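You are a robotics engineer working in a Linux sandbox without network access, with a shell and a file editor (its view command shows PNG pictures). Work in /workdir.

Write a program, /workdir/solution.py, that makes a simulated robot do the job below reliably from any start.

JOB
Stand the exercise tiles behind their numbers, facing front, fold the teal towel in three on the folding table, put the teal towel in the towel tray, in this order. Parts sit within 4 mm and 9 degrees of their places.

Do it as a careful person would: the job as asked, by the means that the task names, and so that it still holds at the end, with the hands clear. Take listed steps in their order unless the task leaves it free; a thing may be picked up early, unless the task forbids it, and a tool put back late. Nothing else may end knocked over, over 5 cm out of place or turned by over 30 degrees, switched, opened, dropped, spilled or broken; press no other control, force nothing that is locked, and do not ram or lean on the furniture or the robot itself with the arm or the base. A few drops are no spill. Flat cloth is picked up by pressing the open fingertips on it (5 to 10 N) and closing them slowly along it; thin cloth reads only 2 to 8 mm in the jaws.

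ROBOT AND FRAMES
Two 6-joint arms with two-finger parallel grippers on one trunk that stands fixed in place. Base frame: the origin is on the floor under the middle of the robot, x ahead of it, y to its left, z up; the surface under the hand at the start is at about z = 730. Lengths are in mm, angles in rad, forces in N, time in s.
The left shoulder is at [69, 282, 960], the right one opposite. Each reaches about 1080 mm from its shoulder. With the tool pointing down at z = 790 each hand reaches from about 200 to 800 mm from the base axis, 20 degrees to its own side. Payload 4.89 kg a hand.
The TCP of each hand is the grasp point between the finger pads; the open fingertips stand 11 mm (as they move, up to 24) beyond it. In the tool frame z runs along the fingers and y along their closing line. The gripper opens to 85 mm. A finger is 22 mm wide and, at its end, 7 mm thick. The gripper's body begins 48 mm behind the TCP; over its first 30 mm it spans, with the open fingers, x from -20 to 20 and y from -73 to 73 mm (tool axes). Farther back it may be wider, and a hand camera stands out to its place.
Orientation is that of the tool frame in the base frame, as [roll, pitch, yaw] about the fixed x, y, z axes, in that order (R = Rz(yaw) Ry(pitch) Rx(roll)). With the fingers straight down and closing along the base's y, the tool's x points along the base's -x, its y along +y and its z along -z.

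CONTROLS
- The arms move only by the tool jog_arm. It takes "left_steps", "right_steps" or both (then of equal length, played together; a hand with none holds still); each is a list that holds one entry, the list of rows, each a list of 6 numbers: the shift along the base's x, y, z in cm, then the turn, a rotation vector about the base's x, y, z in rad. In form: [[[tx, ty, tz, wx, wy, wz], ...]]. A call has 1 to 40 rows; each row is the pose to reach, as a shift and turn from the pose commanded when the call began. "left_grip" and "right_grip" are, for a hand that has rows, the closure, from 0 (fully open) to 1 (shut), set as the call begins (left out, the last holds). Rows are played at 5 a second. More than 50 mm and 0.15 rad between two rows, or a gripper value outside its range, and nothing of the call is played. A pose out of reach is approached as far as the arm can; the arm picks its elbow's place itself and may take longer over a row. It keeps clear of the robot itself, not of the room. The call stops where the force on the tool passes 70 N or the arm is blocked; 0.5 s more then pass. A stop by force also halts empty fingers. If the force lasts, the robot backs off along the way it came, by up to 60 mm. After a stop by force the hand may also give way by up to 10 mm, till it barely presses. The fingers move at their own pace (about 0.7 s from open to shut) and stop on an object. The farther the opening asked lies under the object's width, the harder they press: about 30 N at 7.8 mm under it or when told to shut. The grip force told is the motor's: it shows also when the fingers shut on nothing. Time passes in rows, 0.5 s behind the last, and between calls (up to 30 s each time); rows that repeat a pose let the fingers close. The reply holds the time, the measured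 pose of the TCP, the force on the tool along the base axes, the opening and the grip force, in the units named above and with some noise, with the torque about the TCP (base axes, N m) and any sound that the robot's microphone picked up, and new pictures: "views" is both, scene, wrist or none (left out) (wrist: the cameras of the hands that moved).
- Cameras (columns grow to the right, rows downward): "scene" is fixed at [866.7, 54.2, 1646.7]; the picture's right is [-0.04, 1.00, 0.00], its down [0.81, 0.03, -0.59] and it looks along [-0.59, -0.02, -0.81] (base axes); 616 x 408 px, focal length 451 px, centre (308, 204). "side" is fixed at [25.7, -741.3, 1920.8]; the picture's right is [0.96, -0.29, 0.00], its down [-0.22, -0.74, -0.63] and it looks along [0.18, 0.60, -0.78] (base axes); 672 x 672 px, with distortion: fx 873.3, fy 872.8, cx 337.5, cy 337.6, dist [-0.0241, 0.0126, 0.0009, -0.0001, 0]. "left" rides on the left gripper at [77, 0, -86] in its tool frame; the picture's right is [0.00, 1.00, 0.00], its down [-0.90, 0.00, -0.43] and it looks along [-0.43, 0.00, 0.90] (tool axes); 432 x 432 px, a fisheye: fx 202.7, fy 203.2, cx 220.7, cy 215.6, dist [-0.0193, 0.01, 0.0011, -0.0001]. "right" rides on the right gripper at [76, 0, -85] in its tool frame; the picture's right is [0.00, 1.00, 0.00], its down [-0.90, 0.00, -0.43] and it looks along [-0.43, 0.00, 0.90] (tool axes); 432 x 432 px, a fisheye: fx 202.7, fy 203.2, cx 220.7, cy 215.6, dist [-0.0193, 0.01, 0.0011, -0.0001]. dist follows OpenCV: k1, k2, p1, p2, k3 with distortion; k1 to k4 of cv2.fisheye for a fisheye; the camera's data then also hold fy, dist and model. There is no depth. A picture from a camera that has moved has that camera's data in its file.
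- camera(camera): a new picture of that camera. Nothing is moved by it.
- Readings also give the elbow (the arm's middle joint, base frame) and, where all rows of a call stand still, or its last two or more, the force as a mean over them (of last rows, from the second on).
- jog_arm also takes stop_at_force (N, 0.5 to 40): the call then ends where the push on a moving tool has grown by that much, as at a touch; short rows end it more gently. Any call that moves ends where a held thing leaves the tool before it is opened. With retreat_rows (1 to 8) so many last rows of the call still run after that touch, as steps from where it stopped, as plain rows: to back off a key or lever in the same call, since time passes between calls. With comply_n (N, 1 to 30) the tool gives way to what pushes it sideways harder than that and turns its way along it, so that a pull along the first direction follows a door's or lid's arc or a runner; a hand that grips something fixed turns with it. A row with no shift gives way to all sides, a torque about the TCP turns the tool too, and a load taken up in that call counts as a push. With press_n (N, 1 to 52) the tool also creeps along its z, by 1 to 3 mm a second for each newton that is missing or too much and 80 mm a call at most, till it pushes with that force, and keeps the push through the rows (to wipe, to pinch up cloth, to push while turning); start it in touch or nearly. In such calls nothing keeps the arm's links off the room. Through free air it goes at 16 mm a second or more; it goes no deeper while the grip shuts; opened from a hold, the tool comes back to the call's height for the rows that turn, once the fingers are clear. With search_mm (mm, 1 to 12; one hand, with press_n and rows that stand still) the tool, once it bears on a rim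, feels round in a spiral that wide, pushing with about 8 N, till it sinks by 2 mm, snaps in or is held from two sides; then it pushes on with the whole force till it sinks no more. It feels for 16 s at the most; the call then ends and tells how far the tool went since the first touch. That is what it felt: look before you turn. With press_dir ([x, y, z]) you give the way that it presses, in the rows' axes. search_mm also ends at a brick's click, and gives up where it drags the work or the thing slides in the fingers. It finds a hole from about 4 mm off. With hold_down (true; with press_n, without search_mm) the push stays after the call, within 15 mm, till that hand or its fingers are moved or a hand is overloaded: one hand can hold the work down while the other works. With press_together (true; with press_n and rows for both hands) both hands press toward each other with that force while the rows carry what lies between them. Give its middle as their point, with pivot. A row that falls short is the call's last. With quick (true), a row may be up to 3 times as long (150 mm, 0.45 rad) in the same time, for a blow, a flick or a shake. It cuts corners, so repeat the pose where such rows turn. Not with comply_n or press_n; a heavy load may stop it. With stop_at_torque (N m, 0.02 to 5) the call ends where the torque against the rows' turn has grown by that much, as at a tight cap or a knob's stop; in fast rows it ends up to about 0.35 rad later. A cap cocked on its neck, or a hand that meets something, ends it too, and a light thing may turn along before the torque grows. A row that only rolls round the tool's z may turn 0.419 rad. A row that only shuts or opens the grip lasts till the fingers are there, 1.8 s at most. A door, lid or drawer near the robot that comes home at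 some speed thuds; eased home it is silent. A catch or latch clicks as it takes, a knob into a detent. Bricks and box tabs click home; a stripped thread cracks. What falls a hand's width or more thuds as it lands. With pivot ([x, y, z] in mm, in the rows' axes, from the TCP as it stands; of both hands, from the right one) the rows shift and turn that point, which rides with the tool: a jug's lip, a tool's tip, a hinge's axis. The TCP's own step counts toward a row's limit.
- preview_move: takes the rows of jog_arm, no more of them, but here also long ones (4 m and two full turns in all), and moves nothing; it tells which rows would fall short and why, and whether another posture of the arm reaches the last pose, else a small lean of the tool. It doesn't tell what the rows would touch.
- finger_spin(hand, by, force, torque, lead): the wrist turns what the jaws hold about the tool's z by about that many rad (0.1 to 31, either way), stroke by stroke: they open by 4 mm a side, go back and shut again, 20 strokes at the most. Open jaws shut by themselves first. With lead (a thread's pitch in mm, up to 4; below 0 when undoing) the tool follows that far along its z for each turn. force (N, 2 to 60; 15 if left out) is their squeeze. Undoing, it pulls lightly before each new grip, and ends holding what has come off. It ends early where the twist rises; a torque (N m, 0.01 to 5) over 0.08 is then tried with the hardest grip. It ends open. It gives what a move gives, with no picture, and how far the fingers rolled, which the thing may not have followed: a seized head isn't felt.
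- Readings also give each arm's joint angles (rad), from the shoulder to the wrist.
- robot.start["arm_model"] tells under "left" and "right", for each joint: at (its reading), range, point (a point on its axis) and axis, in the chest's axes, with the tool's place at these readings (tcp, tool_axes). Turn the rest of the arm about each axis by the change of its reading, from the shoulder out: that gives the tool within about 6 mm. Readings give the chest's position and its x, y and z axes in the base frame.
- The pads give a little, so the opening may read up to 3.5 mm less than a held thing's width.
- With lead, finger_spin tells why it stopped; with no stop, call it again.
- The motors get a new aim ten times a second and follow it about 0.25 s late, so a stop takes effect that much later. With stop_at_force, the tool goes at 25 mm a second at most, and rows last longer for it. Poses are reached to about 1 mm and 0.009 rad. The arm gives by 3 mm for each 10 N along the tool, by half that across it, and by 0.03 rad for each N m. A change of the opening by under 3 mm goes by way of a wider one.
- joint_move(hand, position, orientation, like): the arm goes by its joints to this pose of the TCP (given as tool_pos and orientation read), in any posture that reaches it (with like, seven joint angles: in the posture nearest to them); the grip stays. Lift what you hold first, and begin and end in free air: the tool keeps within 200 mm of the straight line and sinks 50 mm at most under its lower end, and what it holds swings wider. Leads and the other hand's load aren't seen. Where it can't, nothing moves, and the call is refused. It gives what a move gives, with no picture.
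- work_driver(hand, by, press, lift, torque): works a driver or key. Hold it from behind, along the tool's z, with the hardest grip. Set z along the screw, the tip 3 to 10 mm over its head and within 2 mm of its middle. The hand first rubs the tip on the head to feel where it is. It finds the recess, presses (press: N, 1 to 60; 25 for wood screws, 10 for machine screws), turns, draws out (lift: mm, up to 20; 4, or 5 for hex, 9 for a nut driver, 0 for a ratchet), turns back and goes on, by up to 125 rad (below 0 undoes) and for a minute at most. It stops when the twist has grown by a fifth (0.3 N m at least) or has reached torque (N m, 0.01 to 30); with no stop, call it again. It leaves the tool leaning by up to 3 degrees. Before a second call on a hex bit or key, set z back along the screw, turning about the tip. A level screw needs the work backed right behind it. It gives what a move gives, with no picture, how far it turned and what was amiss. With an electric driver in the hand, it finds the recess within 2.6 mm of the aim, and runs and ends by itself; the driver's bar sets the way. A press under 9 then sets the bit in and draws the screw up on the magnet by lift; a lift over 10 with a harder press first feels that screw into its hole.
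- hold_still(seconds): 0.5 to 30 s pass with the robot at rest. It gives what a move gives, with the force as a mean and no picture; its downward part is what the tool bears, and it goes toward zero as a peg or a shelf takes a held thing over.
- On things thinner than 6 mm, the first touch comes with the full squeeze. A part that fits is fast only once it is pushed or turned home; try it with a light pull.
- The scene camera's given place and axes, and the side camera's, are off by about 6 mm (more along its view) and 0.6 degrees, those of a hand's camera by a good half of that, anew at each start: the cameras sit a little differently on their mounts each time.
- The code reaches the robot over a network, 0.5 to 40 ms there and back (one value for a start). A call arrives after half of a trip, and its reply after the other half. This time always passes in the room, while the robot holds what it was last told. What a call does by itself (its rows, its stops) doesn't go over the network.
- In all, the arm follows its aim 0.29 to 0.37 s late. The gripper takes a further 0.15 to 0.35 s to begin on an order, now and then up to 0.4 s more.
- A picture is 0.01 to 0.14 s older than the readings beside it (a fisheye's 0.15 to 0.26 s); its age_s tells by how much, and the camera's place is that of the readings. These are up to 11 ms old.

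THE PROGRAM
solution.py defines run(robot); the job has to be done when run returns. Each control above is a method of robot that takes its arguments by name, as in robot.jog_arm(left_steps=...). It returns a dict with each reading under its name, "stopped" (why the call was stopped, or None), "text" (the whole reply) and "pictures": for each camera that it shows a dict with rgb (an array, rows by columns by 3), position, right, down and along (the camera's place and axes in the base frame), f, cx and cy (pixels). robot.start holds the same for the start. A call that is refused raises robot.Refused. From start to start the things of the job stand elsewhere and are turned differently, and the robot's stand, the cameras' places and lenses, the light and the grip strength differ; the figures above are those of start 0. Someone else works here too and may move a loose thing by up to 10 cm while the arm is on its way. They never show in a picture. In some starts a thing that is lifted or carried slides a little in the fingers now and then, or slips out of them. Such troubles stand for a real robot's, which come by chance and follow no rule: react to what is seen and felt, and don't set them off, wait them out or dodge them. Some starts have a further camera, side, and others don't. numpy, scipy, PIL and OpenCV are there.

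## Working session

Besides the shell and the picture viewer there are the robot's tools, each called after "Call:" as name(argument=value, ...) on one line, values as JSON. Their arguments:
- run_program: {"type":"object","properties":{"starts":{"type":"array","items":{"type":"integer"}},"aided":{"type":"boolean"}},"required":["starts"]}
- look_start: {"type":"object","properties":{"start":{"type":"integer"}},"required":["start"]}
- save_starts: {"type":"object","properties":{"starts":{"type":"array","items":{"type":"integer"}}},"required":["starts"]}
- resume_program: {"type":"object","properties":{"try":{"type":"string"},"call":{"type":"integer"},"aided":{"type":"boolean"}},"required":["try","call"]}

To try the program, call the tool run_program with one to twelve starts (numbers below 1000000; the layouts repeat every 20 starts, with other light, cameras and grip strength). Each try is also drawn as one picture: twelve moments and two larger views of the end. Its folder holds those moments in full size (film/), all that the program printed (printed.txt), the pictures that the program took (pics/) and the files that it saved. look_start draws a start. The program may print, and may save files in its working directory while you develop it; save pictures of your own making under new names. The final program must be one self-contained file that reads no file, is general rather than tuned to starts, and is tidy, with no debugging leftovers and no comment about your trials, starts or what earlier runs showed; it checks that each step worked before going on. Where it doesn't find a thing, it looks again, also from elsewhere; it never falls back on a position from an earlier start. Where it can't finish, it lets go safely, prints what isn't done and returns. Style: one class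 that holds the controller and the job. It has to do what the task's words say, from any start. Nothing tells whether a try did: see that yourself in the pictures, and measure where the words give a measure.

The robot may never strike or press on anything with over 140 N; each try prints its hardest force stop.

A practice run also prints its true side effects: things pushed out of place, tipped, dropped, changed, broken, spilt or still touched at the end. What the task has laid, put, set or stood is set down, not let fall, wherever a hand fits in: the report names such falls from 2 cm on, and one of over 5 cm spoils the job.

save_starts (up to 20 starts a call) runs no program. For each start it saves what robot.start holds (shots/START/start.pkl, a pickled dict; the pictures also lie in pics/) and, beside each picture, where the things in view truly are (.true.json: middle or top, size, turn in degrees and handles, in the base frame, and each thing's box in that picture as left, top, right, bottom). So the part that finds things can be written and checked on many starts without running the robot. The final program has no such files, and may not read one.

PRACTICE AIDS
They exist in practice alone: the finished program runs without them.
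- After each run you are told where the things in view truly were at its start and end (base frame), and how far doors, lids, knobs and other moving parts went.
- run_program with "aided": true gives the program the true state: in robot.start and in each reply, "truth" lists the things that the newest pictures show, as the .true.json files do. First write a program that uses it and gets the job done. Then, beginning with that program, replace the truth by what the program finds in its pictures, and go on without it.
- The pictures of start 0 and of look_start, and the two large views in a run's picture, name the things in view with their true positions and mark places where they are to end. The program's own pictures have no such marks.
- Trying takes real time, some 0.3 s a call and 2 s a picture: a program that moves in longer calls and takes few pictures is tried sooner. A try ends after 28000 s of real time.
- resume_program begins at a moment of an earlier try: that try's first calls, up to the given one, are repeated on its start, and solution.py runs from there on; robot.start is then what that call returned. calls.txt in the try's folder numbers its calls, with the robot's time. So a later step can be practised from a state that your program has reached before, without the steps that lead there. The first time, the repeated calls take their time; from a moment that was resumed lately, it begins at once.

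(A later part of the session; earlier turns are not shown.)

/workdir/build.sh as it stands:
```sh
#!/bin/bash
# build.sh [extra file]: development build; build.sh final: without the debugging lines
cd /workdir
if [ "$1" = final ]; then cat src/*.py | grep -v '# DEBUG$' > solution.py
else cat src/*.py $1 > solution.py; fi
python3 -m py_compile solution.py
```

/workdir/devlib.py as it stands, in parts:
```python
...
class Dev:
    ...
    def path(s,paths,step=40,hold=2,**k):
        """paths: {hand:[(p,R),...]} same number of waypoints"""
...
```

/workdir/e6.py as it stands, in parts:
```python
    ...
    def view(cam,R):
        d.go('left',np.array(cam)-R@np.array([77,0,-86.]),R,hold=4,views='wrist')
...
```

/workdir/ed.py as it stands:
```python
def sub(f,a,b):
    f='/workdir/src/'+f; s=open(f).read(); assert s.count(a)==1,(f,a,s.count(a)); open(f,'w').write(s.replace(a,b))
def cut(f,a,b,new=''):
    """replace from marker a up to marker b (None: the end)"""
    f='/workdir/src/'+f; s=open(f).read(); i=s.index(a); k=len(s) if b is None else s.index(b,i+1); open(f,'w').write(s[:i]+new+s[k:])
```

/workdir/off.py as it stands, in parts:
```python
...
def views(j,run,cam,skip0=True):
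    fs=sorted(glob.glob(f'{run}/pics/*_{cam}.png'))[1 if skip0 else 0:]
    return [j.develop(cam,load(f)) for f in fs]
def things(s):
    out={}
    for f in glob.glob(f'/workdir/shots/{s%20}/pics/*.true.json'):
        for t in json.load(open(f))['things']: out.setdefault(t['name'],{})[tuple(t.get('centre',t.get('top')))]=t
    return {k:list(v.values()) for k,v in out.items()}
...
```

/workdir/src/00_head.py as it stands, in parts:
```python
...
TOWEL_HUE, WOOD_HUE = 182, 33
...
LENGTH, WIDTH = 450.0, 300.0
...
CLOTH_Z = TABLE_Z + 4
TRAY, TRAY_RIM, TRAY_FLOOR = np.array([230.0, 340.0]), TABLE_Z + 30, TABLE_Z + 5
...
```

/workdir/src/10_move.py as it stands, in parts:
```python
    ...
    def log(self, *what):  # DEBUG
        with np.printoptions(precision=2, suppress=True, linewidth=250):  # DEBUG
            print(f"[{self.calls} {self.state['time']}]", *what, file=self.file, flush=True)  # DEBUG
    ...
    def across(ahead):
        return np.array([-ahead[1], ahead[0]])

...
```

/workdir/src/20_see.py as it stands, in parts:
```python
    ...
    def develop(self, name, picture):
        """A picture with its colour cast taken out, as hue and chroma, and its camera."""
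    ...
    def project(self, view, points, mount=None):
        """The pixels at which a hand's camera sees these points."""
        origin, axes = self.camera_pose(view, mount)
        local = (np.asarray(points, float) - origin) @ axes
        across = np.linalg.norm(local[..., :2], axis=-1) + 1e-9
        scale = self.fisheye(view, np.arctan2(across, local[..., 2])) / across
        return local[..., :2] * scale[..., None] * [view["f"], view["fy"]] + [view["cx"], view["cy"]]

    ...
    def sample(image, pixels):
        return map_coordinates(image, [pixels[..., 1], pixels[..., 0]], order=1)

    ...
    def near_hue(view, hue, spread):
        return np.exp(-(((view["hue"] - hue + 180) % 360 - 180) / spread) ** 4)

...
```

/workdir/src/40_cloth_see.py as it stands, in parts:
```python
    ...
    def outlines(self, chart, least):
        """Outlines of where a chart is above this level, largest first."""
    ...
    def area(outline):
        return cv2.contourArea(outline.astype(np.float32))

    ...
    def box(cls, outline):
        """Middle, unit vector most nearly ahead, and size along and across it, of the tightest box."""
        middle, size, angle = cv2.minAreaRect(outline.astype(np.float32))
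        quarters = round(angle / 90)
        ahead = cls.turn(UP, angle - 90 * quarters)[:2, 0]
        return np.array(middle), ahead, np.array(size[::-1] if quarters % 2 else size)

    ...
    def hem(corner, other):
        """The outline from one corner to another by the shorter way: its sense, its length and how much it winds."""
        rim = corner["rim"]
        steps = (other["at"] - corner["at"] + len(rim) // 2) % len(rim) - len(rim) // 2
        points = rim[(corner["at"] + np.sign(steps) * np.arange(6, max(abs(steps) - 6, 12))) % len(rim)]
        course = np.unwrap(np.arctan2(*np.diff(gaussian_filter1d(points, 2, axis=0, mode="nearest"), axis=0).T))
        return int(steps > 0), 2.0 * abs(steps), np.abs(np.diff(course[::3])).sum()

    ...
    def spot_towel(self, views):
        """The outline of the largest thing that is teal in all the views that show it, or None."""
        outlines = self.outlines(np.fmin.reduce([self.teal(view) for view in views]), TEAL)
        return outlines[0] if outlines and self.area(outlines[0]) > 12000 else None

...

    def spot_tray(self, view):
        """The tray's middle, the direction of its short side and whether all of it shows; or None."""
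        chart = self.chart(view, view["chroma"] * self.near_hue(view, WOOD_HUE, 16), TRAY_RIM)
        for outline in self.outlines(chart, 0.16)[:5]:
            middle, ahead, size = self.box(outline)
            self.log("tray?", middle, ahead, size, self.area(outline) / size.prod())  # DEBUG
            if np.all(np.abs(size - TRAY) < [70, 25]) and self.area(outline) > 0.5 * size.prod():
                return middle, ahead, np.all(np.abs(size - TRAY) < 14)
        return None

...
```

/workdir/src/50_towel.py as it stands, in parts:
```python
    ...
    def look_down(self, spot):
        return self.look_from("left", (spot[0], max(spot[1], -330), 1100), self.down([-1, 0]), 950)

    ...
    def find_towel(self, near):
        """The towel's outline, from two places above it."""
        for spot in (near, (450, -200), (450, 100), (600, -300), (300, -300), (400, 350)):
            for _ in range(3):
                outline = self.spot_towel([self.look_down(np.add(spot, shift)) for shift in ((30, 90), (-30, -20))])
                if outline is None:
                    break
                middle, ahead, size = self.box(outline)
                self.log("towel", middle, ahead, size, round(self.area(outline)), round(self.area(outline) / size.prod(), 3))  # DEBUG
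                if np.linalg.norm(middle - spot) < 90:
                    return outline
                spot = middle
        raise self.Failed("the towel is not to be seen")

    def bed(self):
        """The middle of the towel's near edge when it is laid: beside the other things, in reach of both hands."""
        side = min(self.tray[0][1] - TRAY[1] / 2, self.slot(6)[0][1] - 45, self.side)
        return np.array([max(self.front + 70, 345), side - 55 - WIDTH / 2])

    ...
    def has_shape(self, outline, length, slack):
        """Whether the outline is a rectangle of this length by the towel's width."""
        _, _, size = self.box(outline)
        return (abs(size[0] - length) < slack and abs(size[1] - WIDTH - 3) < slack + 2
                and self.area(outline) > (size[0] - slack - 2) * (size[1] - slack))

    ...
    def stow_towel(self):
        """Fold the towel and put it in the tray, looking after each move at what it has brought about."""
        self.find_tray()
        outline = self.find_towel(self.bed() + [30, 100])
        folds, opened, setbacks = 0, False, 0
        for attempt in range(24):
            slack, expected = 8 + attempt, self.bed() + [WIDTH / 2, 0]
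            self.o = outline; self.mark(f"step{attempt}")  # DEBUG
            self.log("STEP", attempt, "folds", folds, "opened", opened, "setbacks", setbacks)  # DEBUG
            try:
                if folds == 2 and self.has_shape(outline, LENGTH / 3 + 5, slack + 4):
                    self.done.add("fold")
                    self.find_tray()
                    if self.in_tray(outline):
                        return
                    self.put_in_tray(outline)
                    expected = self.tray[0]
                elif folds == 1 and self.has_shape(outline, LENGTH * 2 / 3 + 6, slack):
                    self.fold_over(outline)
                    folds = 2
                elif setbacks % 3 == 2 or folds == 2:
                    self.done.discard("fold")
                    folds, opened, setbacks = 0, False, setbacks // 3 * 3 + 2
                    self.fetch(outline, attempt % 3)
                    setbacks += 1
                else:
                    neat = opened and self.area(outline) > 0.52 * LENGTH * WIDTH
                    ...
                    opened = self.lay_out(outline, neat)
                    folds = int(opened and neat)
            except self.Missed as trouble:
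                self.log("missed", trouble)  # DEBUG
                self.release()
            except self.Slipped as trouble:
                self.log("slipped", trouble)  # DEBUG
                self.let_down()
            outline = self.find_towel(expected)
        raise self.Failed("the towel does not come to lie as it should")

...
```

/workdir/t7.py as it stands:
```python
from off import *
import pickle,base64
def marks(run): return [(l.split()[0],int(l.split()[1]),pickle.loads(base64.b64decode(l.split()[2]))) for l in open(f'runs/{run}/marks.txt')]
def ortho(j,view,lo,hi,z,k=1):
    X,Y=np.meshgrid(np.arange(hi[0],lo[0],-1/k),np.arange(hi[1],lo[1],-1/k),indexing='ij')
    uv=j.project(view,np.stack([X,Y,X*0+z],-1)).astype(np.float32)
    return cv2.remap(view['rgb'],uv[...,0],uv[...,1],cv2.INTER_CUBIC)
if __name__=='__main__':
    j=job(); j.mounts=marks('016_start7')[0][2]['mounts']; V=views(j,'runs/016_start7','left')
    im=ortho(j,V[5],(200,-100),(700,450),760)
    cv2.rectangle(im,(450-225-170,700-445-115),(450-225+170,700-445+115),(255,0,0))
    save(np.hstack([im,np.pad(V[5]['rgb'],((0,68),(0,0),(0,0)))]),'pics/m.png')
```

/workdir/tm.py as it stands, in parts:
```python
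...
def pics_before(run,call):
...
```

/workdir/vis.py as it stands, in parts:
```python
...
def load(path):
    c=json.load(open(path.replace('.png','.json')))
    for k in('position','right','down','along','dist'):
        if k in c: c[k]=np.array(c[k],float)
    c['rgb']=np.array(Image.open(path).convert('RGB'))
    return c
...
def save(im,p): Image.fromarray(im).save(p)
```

View /workdir/pics/m.png

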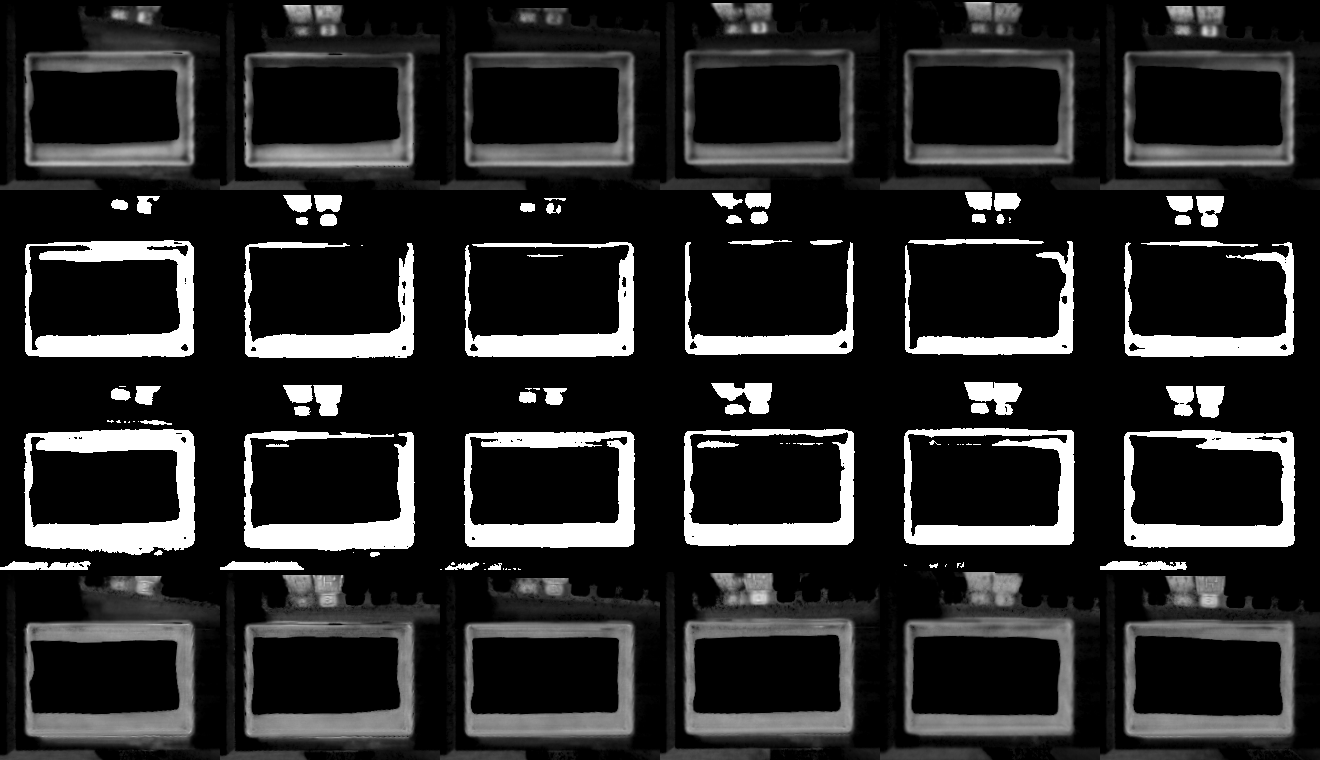

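```bash
cd /workdir && cat > /tmp/e.py <<'EOF'
import sys; sys.path.insert(0,'/workdir')
from ed import *
sub('40_cloth_see.py','''view["chroma"] * self.near_hue(view, WOOD_HUE, 16), TRAY_RIM)
        for outline in self.outlines(chart, 0.16)[:5]:
            middle, ahead, size = self.box(outline)
''','''view["saturation"] * self.near_hue(view, WOOD_HUE, 16), TRAY_RIM)
        for outline in self.outlines(chart, 0.28)[:5]:
            outline = cv2.convexHull(outline.astype(np.float32))[:, 0]
            middle, ahead, size = self.box(outline)
''')
sub('40_cloth_see.py','self.area(outline) > 0.5 * size.prod()','self.area(outline) > 0.8 * size.prod()')
EOF
python3 /tmp/e.py; cat > t13.py <<'EOF'
from tm import *
for run in ['025_start%d'%s for s in (31,37,22,27,20,34)]+['023_start17']:
    j=job(); out=[]; j.log=lambda *a:out.append(a); M=marks(run); j.mounts=M[-1][2]['mounts']
    calls=sorted({int(l[1:].split()[0]) for l in open(f'runs/{run}/log.txt') if 'tray?' in l})
    T=np.array(things(int(run.split('start')[1]))['towel tray'][0].get('centre') or things(int(run.split('start')[1]))['towel tray'][0]['top'])[:2]
    print(run,end=' ')
    for c in calls[:7]:
        out.clear(); r=j.spot_tray(j.develop('left',load(pics_before(run,c)[-1])))
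        print(r and ((r[0]-T).round().astype(int).tolist(), out[-1][3].round().astype(int).tolist(), bool(r[2])),end=' ')
    print()
EOF
python3 t13.py; cat > t14.py <<'EOF'
from tm import *
ims=[]
for run in ['025_start%d'%s for s in (31,37,22,27,20,34)]:
    j=job(); j.log=lambda *a:None
    for name,call,keep in marks(run):
        if not name.startswith('step'): continue
        o=keep['o']; mid,ah,size=j.box(o)
        if name=='step0' or size[0]<250: continue
        j.mounts=keep['mounts']; res=[]
        for f in pics_before(run,call)[-2:]:
            V=j.develop('left',load(f))
            a=np.arange(-size[0]/2+14,size[0]/2-12,2.0); b=np.arange(-size[1]/2+25,size[1]/2-25,2.0)
            P=mid+a[:,None,None]*ah+b[None,:,None]*j.across(ah); P=np.concatenate([P,np.full((*P.shape[:2],1),740.)],-1)
            L=np.log(j.sample(V['value'],j.project(V,P))+1e-3); L=cv2.GaussianBlur(L,(0,0),sigmaX=3,sigmaY=1)
            dark=cv2.morphologyEx(L,cv2.MORPH_BLACKHAT,np.ones((9,1)))
            res.append(dark)
        im=np.zeros((160,140*2)); 
        for k,d in enumerate(res): im[:d.shape[0],140*k:140*k+d.shape[1]]=d[::-1,::-1][:160,:140]*1000
        im=np.dstack([im.clip(0,255).astype(np.uint8)]*3).copy(); cv2.putText(im,f'{run[9:]}:{name}',(3,155),0,.4,(255,0,0)); ims.append(im)
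n=5; ims+=[ims[0]*0]*(-len(ims)%n)
save(np.vstack([np.hstack(ims[i:i+n]) for i in range(0,len(ims),n)]),'pics/m.png')
EOF
python3 t14.py
```

```text
025_start31 ([-2, -1], [234, 336], True) ([-3, -1], [236, 336], True) ([-3, -2], [236, 334], True) ([-2, 0], [234, 334], True) ([1, -2], [228, 334], True) ([0, 0], [229, 336], True) ([-5, -2], [240, 334], True) 
025_start37 ([1, 0], [236, 334], True) ([1, -1], [236, 336], True) ([0, -1], [238, 336], True) ([1, -1], [236, 336], True) ([1, 0], [240, 334], True) ([2, -1], [234, 336], True) None 
025_start22 ([-1, 0], [228, 334], True) ([-1, -1], [228, 336], True) ([-2, -1], [230, 336], True) ([-2, -1], [226, 336], True) ([-3, 0], [228, 334], True) ([-1, -2], [228, 334], True) ([0, 2], [226, 338], True) 
025_start27 ([-1, -1], [236, 336], True) ([-1, -1], [236, 336], True) ([0, -1], [234, 336], True) ([0, -1], [234, 336], True) ([0, -1], [238, 336], True) ([-1, -3], [236, 336], True) ([0, 0], [234, 334], True) 
025_start20 ([1, 0], [232, 334], True) ([1, -1], [236, 336], True) ([2, 0], [234, 334], True) ([2, -1], [234, 332], True) ([4, -3], [226, 336], True) ([3, 1], [228, 332], True) ([0, -3], [234, 336], True) 
025_start34 ([0, -2], [234, 338], True) ([1, -1], [232, 336], True) ([0, -1], [234, 336], True) ([0, -1], [234, 336], True) ([0, -1], [234, 336], True) None ([3, 0], [228, 334], True) 
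023_start17 ([4, 0], [242, 334], True) ([4, -1], [242, 336], True) 
```

View /workdir/pics/m.png

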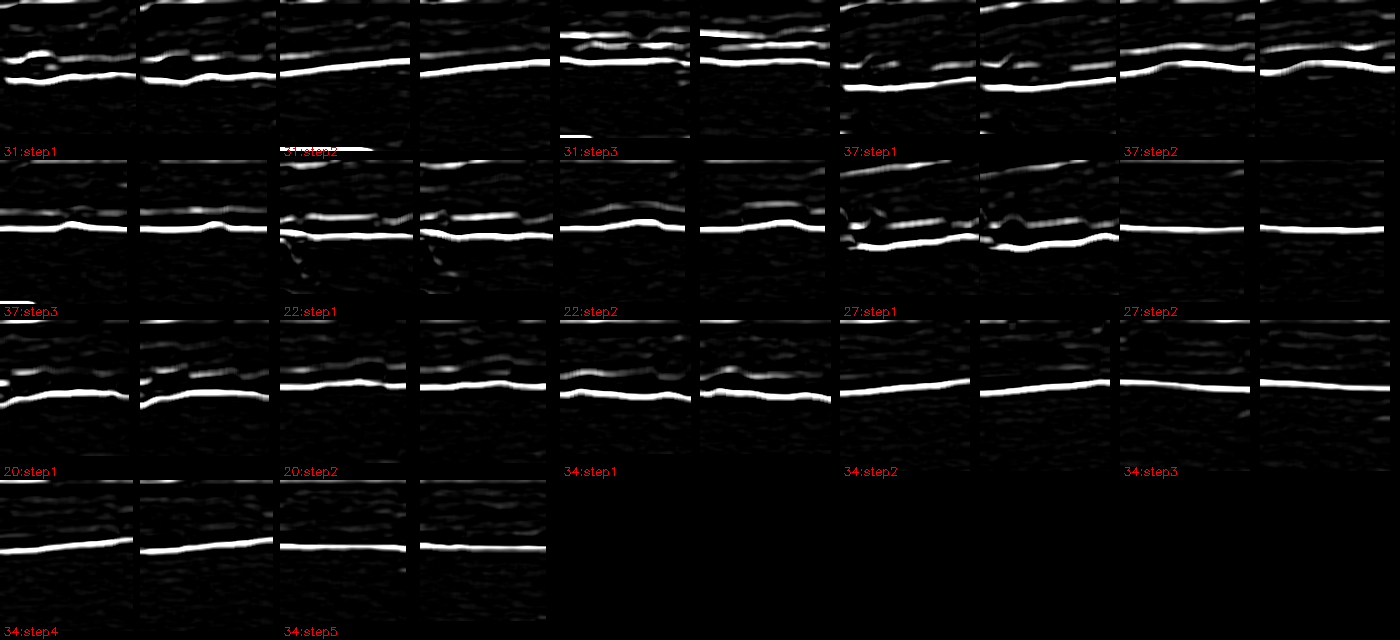

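```bash
cd /workdir && cat > /tmp/e.py <<'EOF'
import sys; sys.path.insert(0,'/workdir')
from ed import *
sub('40_cloth_see.py','''    def spot_tray(self, view):''','''    def flap(self, view, outline):
        """How far the part that is folded back reaches from the far edge: to the shadow under its hem."""
        middle, ahead, size = self.box(outline)
        back, side = np.arange(60, size[0] - 60, 2.0), np.arange(25 - size[1] / 2, size[1] / 2 - 25, 2.0)
        points = middle + (size[0] / 2 - back[:, None, None]) * ahead + side[:, None] * self.across(ahead)
        value = self.sample(view["value"], self.project(view, np.insert(points, 2, CLOTH_Z + 6, axis=-1)))
        value = cv2.GaussianBlur(np.log(value + 1e-3), (0, 0), sigmaX=3, sigmaY=1)
        dark = cv2.morphologyEx(value, cv2.MORPH_BLACKHAT, np.ones((9, 1)))
        self.log("flap", np.median(np.max(back[:, None] * (dark >= 0.7 * dark.max(0)), axis=0)), size, np.median(dark.max(0)))  # DEBUG
        return np.median(np.max(back[:, None] * (dark >= 0.7 * dark.max(0)), axis=0))

    def spot_tray(self, view):''')
sub('50_towel.py','''        """The towel's outline, from two places above it."""''','''        """The towel's outline, from two places above it, and one of the two views."""''')
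sub('50_towel.py','''                outline = self.spot_towel([self.look_down(np.add(spot, shift)) for shift in ((30, 90), (-30, -20))])
''','''                views = [self.look_down(np.add(spot, shift)) for shift in ((30, 90), (-30, -20))]
                outline = self.spot_towel(views)
''')
sub('50_towel.py','''                    return outline
''','''                    return outline, views[1]
''')
sub('50_towel.py','''        outline = self.find_towel(self.bed() + [30, 100])''','''        outline, view = self.find_towel(self.bed() + [30, 100])''')
sub('50_towel.py','''            outline = self.find_towel(expected)''','''            outline, view = self.find_towel(expected)''')
sub('50_towel.py','''                elif folds == 1 and self.has_shape(outline, LENGTH * 2 / 3 + 6, slack):
''','''                elif (folds == 1 and self.has_shape(outline, LENGTH * 2 / 3 + 8, slack)
                      and self.box(outline)[2][0] + self.flap(view, outline) > LENGTH + 5 - slack):
''')
EOF
python3 /tmp/e.py && ./build.sh empty.py; cat > t15.py <<'EOF'
from tm import *
for run in ['025_start%d'%s for s in (31,37,22,27,20,34)]:
    j=job()
    for name,call,keep in marks(run):
        o=keep['o']; mid,ah,size=j.box(o)
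        if name in('step0','step1') or size[0]<250: continue
        j.mounts=keep['mounts']; print(run,name,end=' '); j.flap(j.develop('left',load(pics_before(run,call)[-1])),o)
EOF
python3 t15.py
```

```text
025_start31 step2 flap 146.0 [326.06 309.91] 0.44251686
025_start31 step3 flap 136.0 [300.79 308.33] 0.39634588
025_start37 step2 flap 146.0 [299.4  318.53] 0.37454832
025_start37 step3 flap 150.0 [312.69 302.77] 0.42989516
025_start22 step2 flap 150.0 [310. 300.] 0.42233753
025_start27 step2 flap 154.0 [310. 298.] 0.46724826
025_start20 step2 flap 147.0 [312. 302.] 0.36624956
025_start34 step2 flap 148.0 [326.72 309.07] 0.44075677
025_start34 step3 flap 146.0 [327.68 309.4 ] 0.38665655
025_start34 step4 flap 146.0 [326.85 314.66] 0.3940587
025_start34 step5 flap 150.0 [308. 302.] 0.28243995
```

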